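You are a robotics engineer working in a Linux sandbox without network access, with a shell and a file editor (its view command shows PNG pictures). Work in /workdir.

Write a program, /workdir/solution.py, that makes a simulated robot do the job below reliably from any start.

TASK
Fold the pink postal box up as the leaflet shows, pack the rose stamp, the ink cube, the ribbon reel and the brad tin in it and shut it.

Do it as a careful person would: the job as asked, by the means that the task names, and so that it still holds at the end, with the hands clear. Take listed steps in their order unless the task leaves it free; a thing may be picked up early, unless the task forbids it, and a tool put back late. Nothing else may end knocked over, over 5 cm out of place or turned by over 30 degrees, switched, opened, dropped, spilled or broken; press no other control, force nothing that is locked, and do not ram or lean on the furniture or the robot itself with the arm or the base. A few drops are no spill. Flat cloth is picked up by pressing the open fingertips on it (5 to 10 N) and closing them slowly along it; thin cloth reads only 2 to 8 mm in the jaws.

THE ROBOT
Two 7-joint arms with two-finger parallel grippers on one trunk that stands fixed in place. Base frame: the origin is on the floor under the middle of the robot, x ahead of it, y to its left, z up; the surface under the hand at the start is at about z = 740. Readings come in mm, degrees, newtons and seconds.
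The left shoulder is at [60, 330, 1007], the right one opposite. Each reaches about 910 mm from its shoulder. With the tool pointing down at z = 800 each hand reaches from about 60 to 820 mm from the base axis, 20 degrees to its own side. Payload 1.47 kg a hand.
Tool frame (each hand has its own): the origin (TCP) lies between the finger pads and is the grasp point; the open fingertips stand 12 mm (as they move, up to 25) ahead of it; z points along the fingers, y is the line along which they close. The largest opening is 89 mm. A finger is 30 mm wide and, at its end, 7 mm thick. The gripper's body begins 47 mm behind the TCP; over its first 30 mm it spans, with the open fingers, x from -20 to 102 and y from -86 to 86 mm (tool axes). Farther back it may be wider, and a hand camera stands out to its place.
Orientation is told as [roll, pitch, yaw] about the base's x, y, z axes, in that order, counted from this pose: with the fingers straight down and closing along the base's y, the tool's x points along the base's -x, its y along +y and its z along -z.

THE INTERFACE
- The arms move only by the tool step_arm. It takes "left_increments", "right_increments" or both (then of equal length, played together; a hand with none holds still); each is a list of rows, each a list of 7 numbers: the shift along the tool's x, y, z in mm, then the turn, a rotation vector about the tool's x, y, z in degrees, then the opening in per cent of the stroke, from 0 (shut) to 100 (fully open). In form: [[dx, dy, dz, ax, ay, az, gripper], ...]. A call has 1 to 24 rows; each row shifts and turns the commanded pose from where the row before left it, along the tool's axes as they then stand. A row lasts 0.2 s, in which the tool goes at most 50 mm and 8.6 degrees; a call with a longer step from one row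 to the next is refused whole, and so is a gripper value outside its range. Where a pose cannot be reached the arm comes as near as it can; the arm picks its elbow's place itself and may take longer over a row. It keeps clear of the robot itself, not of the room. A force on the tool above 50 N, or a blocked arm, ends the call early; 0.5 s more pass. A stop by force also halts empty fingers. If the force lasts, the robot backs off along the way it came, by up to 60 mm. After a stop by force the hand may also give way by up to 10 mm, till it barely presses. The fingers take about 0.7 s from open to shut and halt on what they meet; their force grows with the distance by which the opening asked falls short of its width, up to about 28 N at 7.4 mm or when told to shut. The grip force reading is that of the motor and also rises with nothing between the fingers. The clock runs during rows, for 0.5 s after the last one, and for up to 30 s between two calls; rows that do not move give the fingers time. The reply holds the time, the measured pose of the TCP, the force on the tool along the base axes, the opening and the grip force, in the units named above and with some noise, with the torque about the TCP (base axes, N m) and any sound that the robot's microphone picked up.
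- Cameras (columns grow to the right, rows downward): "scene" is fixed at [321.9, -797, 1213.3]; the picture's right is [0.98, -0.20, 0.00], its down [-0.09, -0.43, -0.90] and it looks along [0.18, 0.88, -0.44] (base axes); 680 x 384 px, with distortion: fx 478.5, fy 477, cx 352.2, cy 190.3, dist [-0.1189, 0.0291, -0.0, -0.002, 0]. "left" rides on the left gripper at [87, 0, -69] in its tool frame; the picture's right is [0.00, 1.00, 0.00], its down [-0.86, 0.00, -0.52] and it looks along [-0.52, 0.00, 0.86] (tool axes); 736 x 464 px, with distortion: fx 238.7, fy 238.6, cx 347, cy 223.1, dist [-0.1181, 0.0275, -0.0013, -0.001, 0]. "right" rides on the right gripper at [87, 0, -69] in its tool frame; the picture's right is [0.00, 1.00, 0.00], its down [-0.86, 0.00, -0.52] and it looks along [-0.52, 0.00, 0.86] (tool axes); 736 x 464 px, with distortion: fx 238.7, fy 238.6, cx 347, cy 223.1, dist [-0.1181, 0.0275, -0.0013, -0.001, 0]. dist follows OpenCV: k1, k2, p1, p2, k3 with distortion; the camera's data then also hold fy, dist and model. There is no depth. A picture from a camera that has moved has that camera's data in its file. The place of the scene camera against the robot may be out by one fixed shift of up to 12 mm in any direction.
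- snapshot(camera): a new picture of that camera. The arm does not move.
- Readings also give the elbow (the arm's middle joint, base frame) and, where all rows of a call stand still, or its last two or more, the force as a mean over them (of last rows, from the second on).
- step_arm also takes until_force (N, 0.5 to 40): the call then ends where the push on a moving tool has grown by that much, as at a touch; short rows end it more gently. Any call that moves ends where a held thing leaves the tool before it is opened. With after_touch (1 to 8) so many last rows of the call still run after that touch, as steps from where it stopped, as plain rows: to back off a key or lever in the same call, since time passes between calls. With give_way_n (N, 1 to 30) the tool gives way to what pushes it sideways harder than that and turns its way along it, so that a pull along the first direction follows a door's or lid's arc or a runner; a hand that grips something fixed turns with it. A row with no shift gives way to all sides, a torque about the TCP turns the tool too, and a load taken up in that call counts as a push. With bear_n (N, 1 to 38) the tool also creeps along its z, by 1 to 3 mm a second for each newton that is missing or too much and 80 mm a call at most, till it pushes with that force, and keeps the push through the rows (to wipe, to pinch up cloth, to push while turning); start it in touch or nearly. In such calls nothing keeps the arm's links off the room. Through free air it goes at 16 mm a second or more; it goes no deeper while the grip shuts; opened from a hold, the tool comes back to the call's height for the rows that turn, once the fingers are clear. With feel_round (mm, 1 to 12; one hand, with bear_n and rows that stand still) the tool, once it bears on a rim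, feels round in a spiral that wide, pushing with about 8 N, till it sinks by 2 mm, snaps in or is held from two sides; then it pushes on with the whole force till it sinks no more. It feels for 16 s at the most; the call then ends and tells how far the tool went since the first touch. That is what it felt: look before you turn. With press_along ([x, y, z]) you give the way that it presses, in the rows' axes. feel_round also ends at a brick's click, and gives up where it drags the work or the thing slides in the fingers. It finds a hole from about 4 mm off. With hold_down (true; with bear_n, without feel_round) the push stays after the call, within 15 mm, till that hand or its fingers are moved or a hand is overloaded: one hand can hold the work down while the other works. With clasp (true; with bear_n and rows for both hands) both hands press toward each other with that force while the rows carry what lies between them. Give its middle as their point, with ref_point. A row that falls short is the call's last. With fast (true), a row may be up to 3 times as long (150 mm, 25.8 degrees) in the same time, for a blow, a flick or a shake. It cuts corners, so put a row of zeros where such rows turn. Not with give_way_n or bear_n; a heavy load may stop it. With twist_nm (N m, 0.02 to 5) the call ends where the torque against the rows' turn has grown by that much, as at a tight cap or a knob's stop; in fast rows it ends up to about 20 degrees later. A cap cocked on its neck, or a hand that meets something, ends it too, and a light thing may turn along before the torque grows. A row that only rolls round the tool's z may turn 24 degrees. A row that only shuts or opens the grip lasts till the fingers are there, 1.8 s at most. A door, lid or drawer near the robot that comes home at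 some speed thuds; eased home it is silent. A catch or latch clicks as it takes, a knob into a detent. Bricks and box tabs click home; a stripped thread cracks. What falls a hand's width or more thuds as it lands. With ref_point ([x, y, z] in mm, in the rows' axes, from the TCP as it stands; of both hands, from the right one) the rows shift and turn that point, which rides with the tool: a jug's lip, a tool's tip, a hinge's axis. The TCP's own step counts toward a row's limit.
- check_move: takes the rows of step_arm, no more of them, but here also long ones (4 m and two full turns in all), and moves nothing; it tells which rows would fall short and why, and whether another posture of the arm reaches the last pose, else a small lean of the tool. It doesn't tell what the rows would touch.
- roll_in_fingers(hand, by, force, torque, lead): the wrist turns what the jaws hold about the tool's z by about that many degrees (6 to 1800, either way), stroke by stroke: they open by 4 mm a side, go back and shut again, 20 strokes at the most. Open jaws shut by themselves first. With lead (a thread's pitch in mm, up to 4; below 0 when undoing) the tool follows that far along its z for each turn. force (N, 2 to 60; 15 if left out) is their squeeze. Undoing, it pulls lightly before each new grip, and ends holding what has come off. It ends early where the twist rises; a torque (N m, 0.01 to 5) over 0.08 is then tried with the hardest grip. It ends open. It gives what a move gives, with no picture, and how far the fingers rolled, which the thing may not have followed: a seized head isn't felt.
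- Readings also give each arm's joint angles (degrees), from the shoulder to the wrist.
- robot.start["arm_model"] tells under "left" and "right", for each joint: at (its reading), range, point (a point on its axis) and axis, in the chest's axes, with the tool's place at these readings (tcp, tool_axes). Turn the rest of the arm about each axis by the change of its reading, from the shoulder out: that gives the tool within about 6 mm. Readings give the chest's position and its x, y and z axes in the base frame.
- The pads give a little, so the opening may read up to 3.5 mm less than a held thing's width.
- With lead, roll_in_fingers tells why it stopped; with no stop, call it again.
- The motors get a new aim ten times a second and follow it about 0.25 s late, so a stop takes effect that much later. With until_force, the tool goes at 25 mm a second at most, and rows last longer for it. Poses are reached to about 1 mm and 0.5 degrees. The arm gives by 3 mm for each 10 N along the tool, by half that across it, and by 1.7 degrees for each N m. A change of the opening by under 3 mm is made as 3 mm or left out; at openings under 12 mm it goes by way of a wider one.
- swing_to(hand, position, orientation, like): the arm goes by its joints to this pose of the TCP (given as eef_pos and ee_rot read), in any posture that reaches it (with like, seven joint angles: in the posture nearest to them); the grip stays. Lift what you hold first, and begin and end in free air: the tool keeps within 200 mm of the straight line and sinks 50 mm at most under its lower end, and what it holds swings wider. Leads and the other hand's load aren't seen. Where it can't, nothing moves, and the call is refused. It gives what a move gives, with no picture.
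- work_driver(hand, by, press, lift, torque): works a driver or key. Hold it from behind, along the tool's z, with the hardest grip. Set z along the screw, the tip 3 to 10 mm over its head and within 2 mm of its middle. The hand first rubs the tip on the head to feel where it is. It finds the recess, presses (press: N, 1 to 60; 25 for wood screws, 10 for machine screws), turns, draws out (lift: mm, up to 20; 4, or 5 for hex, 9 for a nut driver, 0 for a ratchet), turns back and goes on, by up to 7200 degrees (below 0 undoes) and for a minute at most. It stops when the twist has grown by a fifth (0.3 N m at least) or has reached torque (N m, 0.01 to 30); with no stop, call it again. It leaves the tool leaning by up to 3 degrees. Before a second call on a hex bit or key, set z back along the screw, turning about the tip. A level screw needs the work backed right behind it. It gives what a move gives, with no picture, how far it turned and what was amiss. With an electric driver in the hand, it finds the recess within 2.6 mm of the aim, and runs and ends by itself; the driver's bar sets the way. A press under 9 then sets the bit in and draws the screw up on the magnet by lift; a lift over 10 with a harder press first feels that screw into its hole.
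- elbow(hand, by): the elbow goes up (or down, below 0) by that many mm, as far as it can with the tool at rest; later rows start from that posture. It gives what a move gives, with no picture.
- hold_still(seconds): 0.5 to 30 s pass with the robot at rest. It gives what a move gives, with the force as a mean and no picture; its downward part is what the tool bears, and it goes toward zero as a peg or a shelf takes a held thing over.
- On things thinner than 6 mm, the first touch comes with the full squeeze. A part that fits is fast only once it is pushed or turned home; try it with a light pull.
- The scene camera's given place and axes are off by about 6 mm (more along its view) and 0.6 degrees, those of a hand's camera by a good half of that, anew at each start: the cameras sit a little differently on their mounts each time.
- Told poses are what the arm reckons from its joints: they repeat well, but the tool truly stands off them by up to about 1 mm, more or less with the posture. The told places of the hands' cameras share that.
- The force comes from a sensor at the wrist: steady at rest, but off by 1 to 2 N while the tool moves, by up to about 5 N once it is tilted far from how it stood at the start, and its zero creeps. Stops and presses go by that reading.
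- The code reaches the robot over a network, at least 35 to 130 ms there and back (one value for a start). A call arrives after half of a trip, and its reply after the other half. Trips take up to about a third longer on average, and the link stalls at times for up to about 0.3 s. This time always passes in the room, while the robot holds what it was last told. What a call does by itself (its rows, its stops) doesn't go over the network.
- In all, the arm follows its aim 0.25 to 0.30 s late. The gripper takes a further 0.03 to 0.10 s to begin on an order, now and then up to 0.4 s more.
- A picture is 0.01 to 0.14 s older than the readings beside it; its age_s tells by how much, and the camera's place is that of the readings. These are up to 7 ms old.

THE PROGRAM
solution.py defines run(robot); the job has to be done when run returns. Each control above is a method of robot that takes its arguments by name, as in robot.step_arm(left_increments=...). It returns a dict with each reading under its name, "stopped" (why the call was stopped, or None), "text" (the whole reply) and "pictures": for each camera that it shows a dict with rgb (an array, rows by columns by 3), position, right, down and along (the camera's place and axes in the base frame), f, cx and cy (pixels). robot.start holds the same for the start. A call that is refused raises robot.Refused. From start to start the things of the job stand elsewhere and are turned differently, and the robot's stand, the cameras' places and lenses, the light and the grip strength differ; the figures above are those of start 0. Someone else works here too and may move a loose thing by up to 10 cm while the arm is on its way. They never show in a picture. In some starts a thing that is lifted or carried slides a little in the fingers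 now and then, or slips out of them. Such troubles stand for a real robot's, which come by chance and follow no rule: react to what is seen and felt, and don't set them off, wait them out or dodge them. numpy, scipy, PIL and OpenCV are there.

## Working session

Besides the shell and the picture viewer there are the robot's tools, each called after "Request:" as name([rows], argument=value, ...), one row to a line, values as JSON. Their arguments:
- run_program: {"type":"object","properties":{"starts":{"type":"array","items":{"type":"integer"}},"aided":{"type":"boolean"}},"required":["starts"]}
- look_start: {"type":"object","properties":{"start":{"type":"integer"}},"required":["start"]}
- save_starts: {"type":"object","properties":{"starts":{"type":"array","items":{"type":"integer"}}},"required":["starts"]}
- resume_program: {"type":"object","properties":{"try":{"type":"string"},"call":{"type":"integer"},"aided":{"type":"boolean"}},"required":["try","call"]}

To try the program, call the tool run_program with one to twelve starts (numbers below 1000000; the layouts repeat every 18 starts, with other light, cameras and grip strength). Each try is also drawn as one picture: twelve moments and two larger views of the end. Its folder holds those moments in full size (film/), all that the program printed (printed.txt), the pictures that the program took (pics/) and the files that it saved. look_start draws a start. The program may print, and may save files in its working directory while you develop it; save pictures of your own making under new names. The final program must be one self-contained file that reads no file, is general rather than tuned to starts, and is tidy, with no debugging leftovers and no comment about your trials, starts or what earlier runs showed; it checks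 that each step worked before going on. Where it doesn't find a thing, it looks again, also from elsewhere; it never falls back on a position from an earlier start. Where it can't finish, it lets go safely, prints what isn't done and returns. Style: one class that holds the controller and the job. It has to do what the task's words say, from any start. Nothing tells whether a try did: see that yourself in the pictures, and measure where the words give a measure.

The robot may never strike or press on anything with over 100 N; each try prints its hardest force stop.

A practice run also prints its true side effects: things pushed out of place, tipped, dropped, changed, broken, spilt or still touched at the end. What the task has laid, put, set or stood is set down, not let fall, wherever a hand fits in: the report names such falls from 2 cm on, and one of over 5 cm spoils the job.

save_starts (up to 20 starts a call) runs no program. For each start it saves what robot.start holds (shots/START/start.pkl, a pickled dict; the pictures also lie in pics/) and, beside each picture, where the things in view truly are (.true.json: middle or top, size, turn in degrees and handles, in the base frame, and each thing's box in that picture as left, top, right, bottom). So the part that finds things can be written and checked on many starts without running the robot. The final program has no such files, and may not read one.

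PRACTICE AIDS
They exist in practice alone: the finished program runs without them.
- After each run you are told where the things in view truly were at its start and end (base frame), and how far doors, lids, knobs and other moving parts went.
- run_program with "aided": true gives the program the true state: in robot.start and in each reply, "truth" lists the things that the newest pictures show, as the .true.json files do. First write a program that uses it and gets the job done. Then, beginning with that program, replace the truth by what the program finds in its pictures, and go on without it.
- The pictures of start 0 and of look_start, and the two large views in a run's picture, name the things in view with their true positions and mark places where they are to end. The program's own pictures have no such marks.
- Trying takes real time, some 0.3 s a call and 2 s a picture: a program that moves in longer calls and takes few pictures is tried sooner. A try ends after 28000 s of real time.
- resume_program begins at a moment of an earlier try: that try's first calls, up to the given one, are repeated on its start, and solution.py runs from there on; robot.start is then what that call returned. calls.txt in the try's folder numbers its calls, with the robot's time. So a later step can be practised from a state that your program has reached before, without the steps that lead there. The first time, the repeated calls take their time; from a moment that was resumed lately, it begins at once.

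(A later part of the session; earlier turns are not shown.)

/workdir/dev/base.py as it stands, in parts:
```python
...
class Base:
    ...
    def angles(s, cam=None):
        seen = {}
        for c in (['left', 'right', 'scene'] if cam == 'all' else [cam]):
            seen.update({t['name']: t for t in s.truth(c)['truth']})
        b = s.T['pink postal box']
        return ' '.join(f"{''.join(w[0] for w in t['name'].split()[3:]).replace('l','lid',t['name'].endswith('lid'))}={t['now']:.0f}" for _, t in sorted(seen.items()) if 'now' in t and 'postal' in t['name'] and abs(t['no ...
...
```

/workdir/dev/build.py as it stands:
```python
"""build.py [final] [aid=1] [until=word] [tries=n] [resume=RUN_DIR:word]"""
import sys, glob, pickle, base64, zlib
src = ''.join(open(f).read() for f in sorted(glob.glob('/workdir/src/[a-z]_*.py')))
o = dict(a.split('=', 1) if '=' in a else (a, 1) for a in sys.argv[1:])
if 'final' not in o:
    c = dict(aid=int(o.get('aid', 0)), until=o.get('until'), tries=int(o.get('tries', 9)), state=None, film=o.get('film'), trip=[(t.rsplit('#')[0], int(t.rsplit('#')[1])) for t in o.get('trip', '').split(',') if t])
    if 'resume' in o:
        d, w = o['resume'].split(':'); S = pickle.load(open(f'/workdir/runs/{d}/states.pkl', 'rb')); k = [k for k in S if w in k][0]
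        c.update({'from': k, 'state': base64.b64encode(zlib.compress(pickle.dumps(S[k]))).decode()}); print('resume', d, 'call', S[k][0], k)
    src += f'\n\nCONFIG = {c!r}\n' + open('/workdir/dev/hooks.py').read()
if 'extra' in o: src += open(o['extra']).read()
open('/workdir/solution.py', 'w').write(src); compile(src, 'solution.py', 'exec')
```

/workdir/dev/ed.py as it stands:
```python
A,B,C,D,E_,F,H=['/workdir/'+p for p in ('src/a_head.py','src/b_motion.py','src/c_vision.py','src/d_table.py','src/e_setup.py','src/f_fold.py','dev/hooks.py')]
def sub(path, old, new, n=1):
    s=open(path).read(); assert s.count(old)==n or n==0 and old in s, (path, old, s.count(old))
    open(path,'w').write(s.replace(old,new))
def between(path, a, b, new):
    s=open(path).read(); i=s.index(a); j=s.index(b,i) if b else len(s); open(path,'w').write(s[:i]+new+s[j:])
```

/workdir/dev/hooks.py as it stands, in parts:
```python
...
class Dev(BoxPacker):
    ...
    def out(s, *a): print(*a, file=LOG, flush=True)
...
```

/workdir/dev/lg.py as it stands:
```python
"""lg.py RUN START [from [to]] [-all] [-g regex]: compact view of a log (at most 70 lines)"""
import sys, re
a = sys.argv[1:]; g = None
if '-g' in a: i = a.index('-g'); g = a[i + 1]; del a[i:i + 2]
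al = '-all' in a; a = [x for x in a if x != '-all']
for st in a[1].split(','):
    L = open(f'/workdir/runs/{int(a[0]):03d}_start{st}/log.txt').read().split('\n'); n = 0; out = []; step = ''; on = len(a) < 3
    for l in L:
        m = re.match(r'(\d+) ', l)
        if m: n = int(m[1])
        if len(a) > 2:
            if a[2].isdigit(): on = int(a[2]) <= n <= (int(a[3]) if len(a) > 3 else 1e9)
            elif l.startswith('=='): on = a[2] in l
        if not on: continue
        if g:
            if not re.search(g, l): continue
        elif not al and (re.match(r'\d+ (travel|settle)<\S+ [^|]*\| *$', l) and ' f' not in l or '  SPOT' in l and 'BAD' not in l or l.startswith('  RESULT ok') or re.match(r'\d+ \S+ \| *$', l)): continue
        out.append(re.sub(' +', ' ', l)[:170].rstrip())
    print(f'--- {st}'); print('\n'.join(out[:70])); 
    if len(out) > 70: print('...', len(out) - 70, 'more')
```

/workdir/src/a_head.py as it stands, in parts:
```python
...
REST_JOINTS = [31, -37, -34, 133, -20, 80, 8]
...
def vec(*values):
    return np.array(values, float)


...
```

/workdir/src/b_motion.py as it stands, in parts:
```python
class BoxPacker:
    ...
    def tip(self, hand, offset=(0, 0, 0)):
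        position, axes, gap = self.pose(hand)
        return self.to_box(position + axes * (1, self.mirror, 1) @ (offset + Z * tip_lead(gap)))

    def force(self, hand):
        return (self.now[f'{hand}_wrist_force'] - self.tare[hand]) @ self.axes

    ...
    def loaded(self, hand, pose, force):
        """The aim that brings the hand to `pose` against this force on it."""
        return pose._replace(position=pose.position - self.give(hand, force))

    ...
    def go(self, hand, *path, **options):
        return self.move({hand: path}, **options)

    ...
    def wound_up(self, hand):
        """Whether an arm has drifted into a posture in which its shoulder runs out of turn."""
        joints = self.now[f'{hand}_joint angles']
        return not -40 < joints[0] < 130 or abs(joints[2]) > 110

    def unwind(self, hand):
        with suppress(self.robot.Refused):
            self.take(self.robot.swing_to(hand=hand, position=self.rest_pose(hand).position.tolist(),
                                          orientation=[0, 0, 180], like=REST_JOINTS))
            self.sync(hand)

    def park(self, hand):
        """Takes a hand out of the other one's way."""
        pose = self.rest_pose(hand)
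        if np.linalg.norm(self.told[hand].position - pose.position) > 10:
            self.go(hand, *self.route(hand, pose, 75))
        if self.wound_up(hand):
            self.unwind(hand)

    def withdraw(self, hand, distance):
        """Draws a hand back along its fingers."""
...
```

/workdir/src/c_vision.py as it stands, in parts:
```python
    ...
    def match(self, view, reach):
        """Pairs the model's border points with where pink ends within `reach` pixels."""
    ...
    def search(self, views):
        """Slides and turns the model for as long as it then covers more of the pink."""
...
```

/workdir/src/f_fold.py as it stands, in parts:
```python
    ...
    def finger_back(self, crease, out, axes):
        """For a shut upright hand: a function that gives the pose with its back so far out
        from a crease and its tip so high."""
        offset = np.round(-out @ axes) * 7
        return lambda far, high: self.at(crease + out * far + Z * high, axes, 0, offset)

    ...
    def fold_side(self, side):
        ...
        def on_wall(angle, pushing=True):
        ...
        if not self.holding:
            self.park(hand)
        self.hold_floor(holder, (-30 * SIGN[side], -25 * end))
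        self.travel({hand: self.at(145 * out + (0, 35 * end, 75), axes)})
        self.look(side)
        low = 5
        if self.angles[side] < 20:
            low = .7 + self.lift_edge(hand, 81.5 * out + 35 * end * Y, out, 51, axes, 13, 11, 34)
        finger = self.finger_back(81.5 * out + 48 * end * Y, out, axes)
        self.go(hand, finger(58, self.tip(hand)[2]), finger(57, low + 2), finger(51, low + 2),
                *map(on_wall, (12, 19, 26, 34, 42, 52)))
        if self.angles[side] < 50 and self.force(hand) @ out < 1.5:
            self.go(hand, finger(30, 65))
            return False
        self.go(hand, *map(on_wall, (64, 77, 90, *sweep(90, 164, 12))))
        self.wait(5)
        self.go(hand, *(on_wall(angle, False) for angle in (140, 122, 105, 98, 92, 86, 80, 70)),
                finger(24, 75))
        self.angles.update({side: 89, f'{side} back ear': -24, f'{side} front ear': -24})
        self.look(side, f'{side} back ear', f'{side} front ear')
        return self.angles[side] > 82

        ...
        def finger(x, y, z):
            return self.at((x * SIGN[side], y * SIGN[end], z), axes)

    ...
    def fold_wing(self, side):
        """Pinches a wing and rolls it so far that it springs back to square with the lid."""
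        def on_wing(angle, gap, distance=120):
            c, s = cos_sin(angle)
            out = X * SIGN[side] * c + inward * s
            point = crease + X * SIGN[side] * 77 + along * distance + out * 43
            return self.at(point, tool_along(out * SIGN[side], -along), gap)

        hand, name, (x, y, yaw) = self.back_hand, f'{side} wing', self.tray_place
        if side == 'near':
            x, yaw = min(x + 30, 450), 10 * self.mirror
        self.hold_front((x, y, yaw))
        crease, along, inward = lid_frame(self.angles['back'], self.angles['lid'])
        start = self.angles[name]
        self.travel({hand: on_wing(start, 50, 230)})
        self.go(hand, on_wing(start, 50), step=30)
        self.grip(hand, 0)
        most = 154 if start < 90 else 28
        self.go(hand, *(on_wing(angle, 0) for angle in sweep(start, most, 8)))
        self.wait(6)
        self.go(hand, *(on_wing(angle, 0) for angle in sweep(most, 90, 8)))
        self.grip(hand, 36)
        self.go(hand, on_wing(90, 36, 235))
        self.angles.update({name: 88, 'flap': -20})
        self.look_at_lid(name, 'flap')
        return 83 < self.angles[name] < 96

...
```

```bash
cd /workdir && python3 dev/lg.py 68 37 76 123 | cut -c1-160;  python3 dev/lg.py 68 46 92 112 | cut -c1-160; python3 dev/lg.py 68 45 108 128 | cut -c1-160
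```

```text
--- 37
76 lift_edge:1059 K142.6,-36.3,26.2 |
77 lower<lift_edge:1060 K142.8,-35.7,3.6 |
79 lift_edge:1063 K143.6,-34.8,0.0 |
80 lift_edge:1063 K143.6,-34.8,0.0 f0,-0,2 |
81 lift_edge:1071 F-30.5,24.3,3.7 f2,-1,28 K143.6,-35.0,0.0 f2,-1,5 |
82 lift_edge:1071 F-30.4,24.4,3.7 f0,-2,29 K141.1,-34.7,0.0 f3,-0,5 |
83 lift_edge:1071 F-30.5,24.3,3.7 f-1,-0,30 K140.2,-34.7,0.0 f4,-1,6 |
84 lift_edge:1071 F-30.5,24.4,3.6 f-3,0,33 K138.8,-34.4,0.1 f5,-1,6 |
85 lift_edge:1071 F-30.5,24.4,3.6 f-2,1,33 K138.5,-34.4,0.1 f7,-1,5 |
86 lift_edge:1071 F-30.5,24.4,3.7 f-3,-1,30 K138.2,-34.3,-0.1 f10,-1,3 |
87 lift_edge:1071 F-30.5,24.4,3.6 f-5,1,32 K137.9,-34.4,-0.1 f13,-0,4 |
88 lift_edge:1073 K128.4,-36.0,27.0 f12,-0,2 | F32
89 lift_edge:1074 F-31.2,24.3,4.1 f-1,0,30 K147.5,-35.2,6.9 | F11
90 fold_side:1105 K123.0,-48.4,33.7 f7,-1,2 | F40 @442,17,2,0
91 fold_side:1110 F-31.5,24.4,5.0 f0,1,3 K66.6,-46.9,39.4 f1,-0,3 | F117 STOP in row 8 (right hand): the force on the tool passed its limit at 50 N (t
 SNAG stopped in row 8 (right hand): the force on the tool passed its limit at 50 N (the readings are from after the stop); the commanded pose is now the measur
 BACKOFF
93 withdraw<back_off:1386 K65.0,-47.1,127.4 | F63 @440,16,1,0
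94 withdraw<let_go:1038 F-31.8,82.5,84.2 |
95 park:398 F-45.0,383.8,265.1 |
96 park:398 K-85.6,-414.1,265.1 |
 LOOK 104 cover 0.82 cpu 6.3 err [ 0.7 -0.1 0.1] N90 Nbe-36 Nfe-37(-1) F64(+1)
105 park:398 F151.9,129.7,269.0 K-69.1,-415.2,266.1 |
 LOOK 109 cover 0.99 cpu 0.1 err [-0.6 -0.2 0.2]
110 hold_floor:1007 F-29.7,25.2,13.4 |
111 hold_floor:1009 F-29.6,25.1,5.1 | STOP touch
112 hold_floor:1011 F-30.2,25.6,3.9 f3,-4,17 |
113 hold_floor:1011 F-30.2,25.6,3.9 f2,-3,28 |
 LOOK 117 cover 0.92 cpu 0.4 err [0.1 0.2 0.1] F64(+1)
118 fold_side:1105 K118.5,-47.9,30.5 |
119 fold_side:1110 K55.7,-47.9,21.0 f6,-2,26 | F147 Fbe-24 Ffe-25
120 wait<fold_side:1111 K51.6,-48.0,13.8 f5,-0,16 | F160 Fbe-76 Ffe-76
121 fold_side:1112 K112.3,-48.4,75.1 | F92 Fbe-41 Ffe-41
 LOOK 123 cover 0.93 cpu 1.2 err [-0.8 -0.2 0.1] F92(-0) Fbe-24(+17) Ffe-24(+17)
== fold the far back ear call 123
--- 46
92 lift_edge:1071 F-30.1,23.8,3.8 f-1,-1,30 K140.5,-34.6,0.0 f3,-0,5 |
94 lift_edge:1071 F-30.1,23.8,3.8 f-2,0,33 K138.6,-34.2,0.0 f5,-1,5 |
95 lift_edge:1071 F-30.0,23.7,3.8 f-2,1,31 K138.4,-34.3,0.0 f8,-0,5 |
96 lift_edge:1071 F-30.0,23.8,3.8 f-3,-0,31 K137.9,-34.2,0.0 f10,0,5 |
97 lift_edge:1071 F-30.1,23.8,3.8 f-4,-0,31 K137.6,-34.3,0.0 f13,-1,4 |
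98 lift_edge:1073 K127.8,-35.8,27.2 f11,-1,3 | F33
99 lift_edge:1074 F-30.9,23.6,3.8 f-1,-0,30 K148.4,-34.8,8.0 | F11 @413,-1,-1,0
100 fold_side:1105 K122.9,-48.2,33.4 f7,-1,2 | F40
101 fold_side:1110 F-31.4,23.5,4.9 f-0,1,4 K65.0,-47.0,38.5 f0,-1,4 | F119 STOP in row 9 (right hand): the force on the tool passed its limit at 50 N (t
 SNAG stopped in row 9 (right hand): the force on the tool passed its limit at 50 N (the readings are from after the stop); the commanded pose is now the measur
 BACKOFF
103 withdraw<back_off:1386 K63.0,-47.7,126.6 | F64 @410,-3,-2,0
104 withdraw<let_go:1038 F-32.3,82.3,84.2 |
105 park:398 F-36.0,398.2,264.8 K64.2,-47.9,127.2 |
106 park:398 K-35.7,-401.1,263.5 |
 LOOK 114 cover 0.78 cpu 6.5 err [ 0.4 0.1 -0. ] N90 Nbe-36 Nfe-36(-0) F63(-1)
--- 45
108 lift_edge:1063 K143.3,-34.9,-0.5 f0,-0,2 |
109 lift_edge:1071 F-32.2,25.8,4.2 f1,-1,29 K143.0,-34.8,-0.5 f2,-1,4 |
110 lift_edge:1071 F-32.2,25.8,4.2 f-0,-0,30 K141.3,-34.8,-0.6 f3,-1,5 |
111 lift_edge:1071 F-32.2,25.8,4.2 f-2,-0,31 K139.0,-34.3,-0.7 f3,-0,5 |
112 lift_edge:1071 K138.5,-34.4,-0.7 f5,-1,7 |
113 lift_edge:1071 F-32.2,25.8,4.1 f-3,1,32 K138.1,-34.4,-0.7 f7,-0,4 |
114 lift_edge:1071 F-32.2,25.8,4.2 f-2,-0,31 K138.0,-34.3,-0.7 f9,-2,5 |
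115 lift_edge:1071 F-32.3,25.8,4.1 f-5,1,33 K137.2,-34.4,-0.5 f12,0,4 |
116 lift_edge:1071 F-32.3,25.7,4.1 f-7,0,32 K136.9,-34.5,-0.4 f13,-0,3 |
117 lift_edge:1073 K127.5,-36.2,26.1 f13,-2,3 | F32 @443,0,-1,0
118 lift_edge:1074 F-33.3,25.7,4.3 f1,-1,30 K148.2,-34.8,7.6 | F10
119 fold_side:1105 K117.4,-46.5,30.6 | F12
120 fold_side:1108 K118.0,-47.8,65.5 |
 RESULT no
121 park:398 K-63.0,-398.4,266.4 |
122 travel<fold_side:1099 F-33.8,25.6,4.0 f-1,-1,30 K145.2,-34.5,74.7 |
 LOOK 125 cover 0.94 cpu 0.5 err [-0.3 -0.3 -0.2] Nbe-39(-3) F11(-1)
126 lift_edge:1059 F-31.8,25.2,4.0 f-1,-1,30 K142.8,-34.6,27.7 |
127 lower<lift_edge:1060 K142.9,-34.8,4.0 |
```

```bash
cd /workdir && python3 dev/lg.py 68 47 "draw the" | cut -c1-200 | head -40;  python3 dev/lg.py 68 42 "brad tin" -all | cut -c1-160 | grep -v "travel<" | head -50
```

```text
--- 47
== draw the blank within reach call 51
52 withdraw<let_go:1038 F-117.0,44.4,74.4 K29.3,-87.2,83.7 | @497,110,-20,0
 PLACE [425. 0. 0.] edge 304.0 from [498.9 111.3 -20.3]
53 park:398 K66.1,-520.1,266.2 |
57 park:398 F-212.3,230.0,265.1 |
60 carry:932 F157.1,79.0,34.7 g55 |
61 lower<carry:933 F157.6,78.6,9.3 g55 |
62 grip<carry:934 F158.2,78.4,6.4 g35 |
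63 carry:939 F157.8,78.9,36.8 g35 |
 SHORT left [ 216.4 -199.3 95. ] [ 197.3 -113.2 100.2] [175.4, -81.7, -91.0, 69.7, -90.3, 83.6, 45.9]
 TEXT left hand out of reach, approached as far as the arm can: row 6 (row 6: joint 1 at its end (1 is at the shoulder); short by 7.0 mm and 0.0 degrees) / left joints al
 SNAG the left hand fell short of its aim
 BACKOFF
68 set_down:953 F158.3,78.1,20.2 g35 |
69 set_down:954 F158.4,78.7,6.3 g35 | STOP touch
70 grip<set_down:956 F158.3,78.7,6.8 g43 |
71 set_down:957 F157.4,78.1,76.8 g43 |
73 withdraw<back_off:1386 K65.8,-520.1,356.9 |
75 grip<back_off:1385 F154.9,77.7,88.6 g88 |
76 withdraw<back_off:1386 F135.7,75.9,177.1 g88 |
77 park:398 F-213.0,228.1,265.5 |
78 unwind:390 F-211.3,229.9,265.4 |
 UNWIND left [31.3, -37.1, -33.3]
79 park:398 K66.2,-521.2,266.2 |
 LOOK 87 cover 0.81 cpu 4.9 err [ 0.2 -0.7 -0.3] N90(-0) Nbe-34(-0) Nfe-35(-1)
 PLACE [425. 0. 0.] edge 304.0 from [497.2 109.3 -20.3]
88 park:398 F72.9,70.5,269.7 K67.3,-518.0,265.6 |
94 carry:932 F157.3,80.2,34.7 g55 |
95 lower<carry:933 F157.0,80.9,9.0 g55 |
96 grip<carry:934 F157.7,80.9,6.3 g35 |
97 carry:939 F157.1,80.2,36.4 g35 |
101 set_down:953 F223.0,-196.2,21.0 g35 |
102 set_down:954 F222.5,-196.9,6.2 g35 | STOP touch
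103 grip<set_down:956 F222.4,-196.8,6.7 g43 |
104 set_down:957 F222.7,-196.4,77.2 g43 |
105 park:398 F-213.4,230.1,264.8 |
 LOOK 109 cover 0.89 cpu 0.1 err [ 1.5 -1.3 -0.4]
110 lower<place_blank:851 F-214.7,229.9,265.0 K-81.7,-20.5,24.0 g36 |
111 grip<place_blank:852 K-81.6,-20.6,24.0 g2.9/25 |
--- 42
== pack the brad tin call 331
 SPOT 334 brad tin [ 698.5 -255. 0. ] [700.0, -253.0, 750.0] 4.0 tilt 0
337 carry:932 K260.6,-255.0,36.2 g64 |
338 lower<carry:933 K261.1,-255.4,10.0 g64 |
339 grip<carry:934 K261.7,-254.9,6.3 g44 |
340 carry:939 K261.7,-254.6,36.2 g44 |
 SNAG stopped in row 7 (right hand): the held thing left the tool; the commanded pose is now the measured one
 BACKOFF
342 back_off:1383 |
343 grip<back_off:1385 K259.8,-46.5,85.6 g80 |
344 withdraw<back_off:1386 K246.2,-60.4,173.7 g80 |
345 back_off:1383 |
346 withdraw<back_off:1386 F-61.1,397.5,355.2 |
347 park:398 F-60.6,397.7,265.5 |
348 park:398 K-57.8,-401.6,265.4 |
 SPOT 356 brad tin [700. -48. 0.] [700.0, -49.0, 750.0] 2.0 tilt 0
 LOOK 356 cover 0.78 cpu 6.3 err [-0.5 -0.3 0.5] bw27(-0) lid-1(+0) Fw90(-0) fl64(-1) Nw91(+0)
357 park:398 F-63.8,398.6,264.6 |
 SPOT 360 brad tin [698.5 -51. 0. ] [700.0, -49.0, 750.0] 2.0 tilt 0
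363 carry:932 K259.5,-50.6,36.2 g64 |
364 lower<carry:933 K259.5,-50.3,10.0 g64 |
365 grip<carry:934 K260.3,-50.1,6.9 g44 |
366 carry:939 K260.6,-50.0,36.8 g44 |
369 set_down:953 K32.8,29.7,22.5 g44 |
370 set_down:954 K32.9,30.0,9.8 g44 | STOP touch
371 grip<set_down:956 K32.7,29.9,11.4 g52 |
372 set_down:957 K32.7,28.8,81.4 g52 |
 SPOT 375 rose stamp [405.5 -34.8 31.5] [407.0, -32.0, 753.0] 30.0 tilt 0
 SPOT 375 ink cube [474.5 -36.3 72. ] [475.0, -34.0, 753.0] -16.0 tilt 0
 SPOT 375 ribbon reel None [404.0, 34.0, 753.0] 163.0 tilt 0 BAD
 SPOT 376 ribbon reel None [404.0, 34.0, 753.0] 163.0 tilt 0 BAD
 SPOT 379 ribbon reel [402.5 32.7 0. ] [404.0, 34.0, 753.0] 163.0 tilt 0
 SPOT 379 brad tin [474.5 31.2 0. ] [474.0, 32.0, 753.0] 32.0 tilt 0
 RESULT ok
```

```bash
cd /workdir && cat > dev/st.py <<'E'
"""st.py RUN...: side-wall and wing statistics"""
import sys, glob, re
for run in sys.argv[1:]:
  for d in sorted(glob.glob(f'/workdir/runs/{int(run):03d}_start*')):
    L = open(d + '/log.txt').read().split('\n'); out = []; step = ''; cur = {}
    for i, l in enumerate(L):
        if l.startswith('=='): step = l
        if '|' in l:
            for n, a in re.findall(r'\b([A-Za-z]+)(-?\d+)\b', l.split('|')[1].split('STOP')[0]): cur[n] = int(a)
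        m = re.match(r'\d+ (\S+)', l)
        if 'side wall' in step:
            s = 'N' if 'near' in step else 'F'
            if m and m[1].startswith(('lift_edge', 'fold_side')) and re.search(rf'\| .*\b{s}\d', l): out.append(f'{s}{cur[s]}')
            if 'RESULT' in l or 'SNAG' in l: out.append(l.split()[1][:4] + ' ')
        if 'wing' in step:
            s = 'Nw' if 'near' in step else 'Fw'
            if m and m[1].startswith('fold_wing') and cur.get(s, 0) > 120 and f' {s}' in l.split('|')[1]: out.append(f"{s}{cur[s]}" + ''.join(re.findall(r'K.*( g\S+)', l)))
            if 'LOOK' in l: out.append(''.join(re.findall(rf'\b{s}\S+', l)) + ' ')
    print(d.split('/')[-1][1:], *out)
E
python3 dev/st.py 67 68
```

```text
67_start12 N33 N11 N51 N148 N91 ok  F31 F10 F52 F146 F92 ok  Fw153 g3.2/25 Fw89  Nw152 g3.2/25 Nw90 
67_start13 N34 N12 N55 N148 N91 ok  F33 F11 F54 F146 F92 ok  Fw153 g3.7/20 Fw89  Nw153 g3.1/20 Nw90 
67_start14 N33 N11 N52 N148 N91 ok  F31 F10 F52 F146 F92 ok  Fw152 g3.5/25 Fw89  Nw153 g3.1/25 Nw90 
67_start15 N34 N11 N52 N148 N91 ok  F32 F10 F41 F146 F92 ok  Fw152 g3.6/25 Fw88  Nw153 g3.2/25 Nw91 
67_start16 N34 N11 N54 N149 N91 ok  F32 F10 F41 F146 F92 ok  Fw151 g3.7/25 Fw88  Nw152 g3.1/25 Nw90 
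67_start4 N34 N12 N52 N149 N92 ok  F32 F11 F40 F146 F92 ok  Fw153 g3.6/26 Fw90  Nw153 g3.2/25 Nw90 
67_start7 N35 N12 N54 N149 N92 ok  F32 F11 F16 no  F14 F45 F18 F60 F146 F92 ok  Fw152 g3.6/25 Fw89  Nw153 g3.1/25 Nw90 
67_start8 N34 N11 N51 N147 N91 ok  F32 F11 F51 F146 F92 ok  Fw152 g3.6/25 Fw89  Nw153 g3.1/25 Nw90 
68_start36 N33 N11 N52 N147 N91 ok  F32 F11 F42 F146 F92 ok  Fw153 g3.2/24 Fw89  Nw153 g3.2/26 Nw91 
68_start37 N34 N12 N52 N147 N91 ok  F32 F11 F40 F117 stop  F147 F92 ok  Fw151 g3.7/25 Fw89  Nw153 g3.3/25 Nw90 
68_start38 N35 N12 N53 N146 N90 ok  F32 F10 F51 F146 F92 ok  Fw145 g4.8/19 Fw84  Nw153 g3.2/18 Nw91 
68_start39 N34 N11 N52 N148 N91 ok  F31 F10 F52 F146 F92 ok  Fw151 g3.6/24 Fw90  Nw153 g3.2/24 Nw90 
68_start41 N34 N11 N53 N147 N91 ok  F31 F10 F51 F146 F92 ok  Fw151 g3.7/25 Fw87  Nw153 g3.3/25 Nw90 
68_start42 N34 N12 N52 N146 N89 ok  F32 F10 F43 F146 F83 ok  Fw153 g3.3/26 Fw90  Nw153 g3.6/24 Nw91 
68_start45 N34 N11 N54 N147 N91 ok  F32 F10 F12 no  F6 F38 F14 F57 F146 F92 ok  Fw151 g3.6/25 Fw88  Nw153 g3.1/25 Nw91 
68_start46 N34 N11 N52 N148 N91 ok  F33 F11 F40 F119 stop  F146 F92 ok  Fw151 g3.6/25 Fw88  Nw153 g3.2/25 Nw91 
68_start47 N34 N11 N52 N146 N90 ok  F32 F11 F53 F146 F92 ok  Fw151 g3.5/25 Fw88  Nw153 g3.3/25 Nw90 
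68_start53 N33 N11 N51 N148 N91 ok  F32 F10 F51 F146 F92 ok  Fw152 g3.6/25 Fw89  Nw153 g3.2/25 Nw91 
```

```bash
cd /workdir && python3 dev/pv.py /tmp/a.png 68:42:375 68:42:376 68:42:379 && sed -n 1,40p dev/pv.py; awk '$1>=50 && $1<=66' runs/068_start47/joints.txt | cut -c1-130
```

```text
"""pv.py out.png RUN:START:CALL[:x0,y0,x1,y1] ... : montage of the program's pictures by call number"""
import sys, glob, cv2, numpy as np
def files(d):
    ns = [int(l.split()[0]) for l in open(d + '/calls.txt') if 'snapshot' in l]
    fs = [f for f in sorted(glob.glob(d + '/pics/*.png'), key=lambda f: int(f.split('/')[-1].split('_')[0])) if not f.split('/')[-1].startswith('000')]
    return dict(zip(ns[-len(fs):], fs))
if __name__ == '__main__':
    ims = []
    for a in sys.argv[2:]:
        p = a.split(':'); im = cv2.imread(files(f'/workdir/runs/{int(p[0]):03d}_start{p[1]}')[int(p[2])])
        if len(p) > 3: x0, y0, x1, y1 = map(int, p[3].split(',')); im = im[y0:y1, x0:x1]
        im = cv2.resize(im, (600, 380), interpolation=cv2.INTER_CUBIC); cv2.putText(im, ':'.join(p[:3]), (5, 18), 0, .6, (0, 255, 255), 1); ims.append(im)
    if len(ims) > 1:
        ims += [ims[0] * 0] * (len(ims) % 2); ims = [np.vstack([np.hstack(ims[i:i + 2]) for i in range(0, len(ims), 2)])]
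    cv2.imwrite(sys.argv[1], ims[0])
52 85 withdraw<let_go:1038 [108, -56, -82, 142, -61, 68, -42] [73, 19, -39, 128, 84, 30, -16]
53 89 park:398 [108, -55, -82, 142, -61, 68, -42] [38, -40, -38, 133, -23, 81, 11]
54 93 travel<aim_at:916 [151, -56, -117, 93, -61, 56, 34] [38, -40, -37, 133, -23, 81, 11]
55 93 travel<aim_at:916 [151, -56, -117, 93, -61, 56, 34] [38, -40, -37, 133, -23, 81, 11]
57 97 park:398 [62, -56, -49, 131, -39, 93, 27] [38, -40, -37, 133, -23, 81, 11]
58 100 travel<carry:931 [152, -55, -118, 93, -60, 55, 33] [38, -40, -37, 133, -23, 81, 11]
59 101 travel<carry:931 [152, -55, -118, 93, -60, 55, 33] [38, -40, -37, 133, -23, 81, 11]
60 102 carry:932 [153, -58, -120, 93, -62, 53, 34] [38, -40, -37, 133, -23, 81, 11]
61 104 lower<carry:933 [154, -60, -122, 93, -65, 51, 36] [38, -40, -37, 133, -23, 81, 11]
62 105 grip<carry:934 [154, -60, -122, 93, -65, 51, 36] [38, -40, -37, 133, -23, 81, 11]
63 107 carry:939 [153, -57, -120, 93, -62, 53, 34] [38, -40, -37, 133, -23, 81, 11]
64 109 travel<set_down:950 [175, -82, -91, 70, -90, 84, 46] [38, -40, -37, 133, -23, 81, 11]
65 112 travel<set_down:950 [145, -82, -89, 92, -89, 81, 39] [38, -40, -37, 133, -23, 81, 11]
66 114 travel<set_down:950 [161, -44, -134, 95, -43, 46, 26] [38, -40, -37, 133, -23, 81, 11]
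```

View /tmp/a.png

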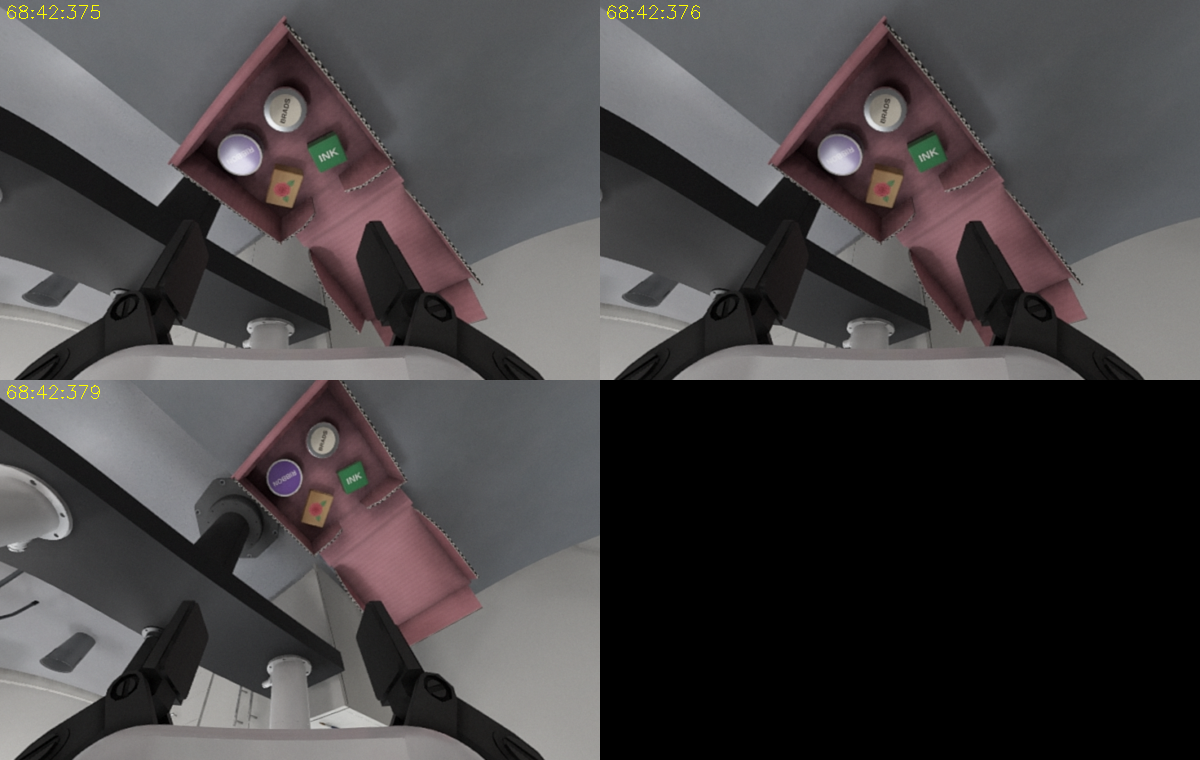

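```bash
cd /workdir
cd dev && python3 - <<'E'
from ed import *
sub(B, """        if self.wound_up(hand):
            self.unwind(hand)

    def withdraw""", """        if abs(vec(*self.now[f'{hand}_joint angles']) - REST_JOINTS).max() > 15:
            self.unwind(hand)

    def withdraw""")
sub(F, """        finger = self.finger_back(81.5 * out + 48 * end * Y, out, axes)
        self.go(hand, finger(58, self.tip(hand)[2]), finger(57, low + 2), finger(51, low + 2),
                *map(on_wall, (12, 19, 26, 34, 42, 52)))
""", """        finger = self.finger_back(81.5 * out + 48 * end * Y, out, axes)
        self.go(hand, finger(58, self.tip(hand)[2]), finger(57, low + 2), finger(51, low + 2),
                *[on_wall(12)] * 3)
        slack = np.clip(9.5 - self.force(hand) @ out, 0, 6)
        self.go(hand, *(self.loaded(hand, on_wall(angle), out * slack * part) for angle, part in
                        [(12, 1), (12, 1), (19, 1), (26, 1), (34, .8), (42, .4), (52, 0)]))
""")
sub(F, "{side: 89, f'{side} back ear': -24, f'{side} front ear': -24}", "{side: 89, f'{side} back ear': -36, f'{side} front ear': -36}")
sub(F, "return 83 < self.angles[name] < 96", "return 86.5 < self.angles[name] < 96")
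E
cd .. && python3 dev/build.py aid=0 tries=5 "until=far back ear"
```

```text
(no output)
```

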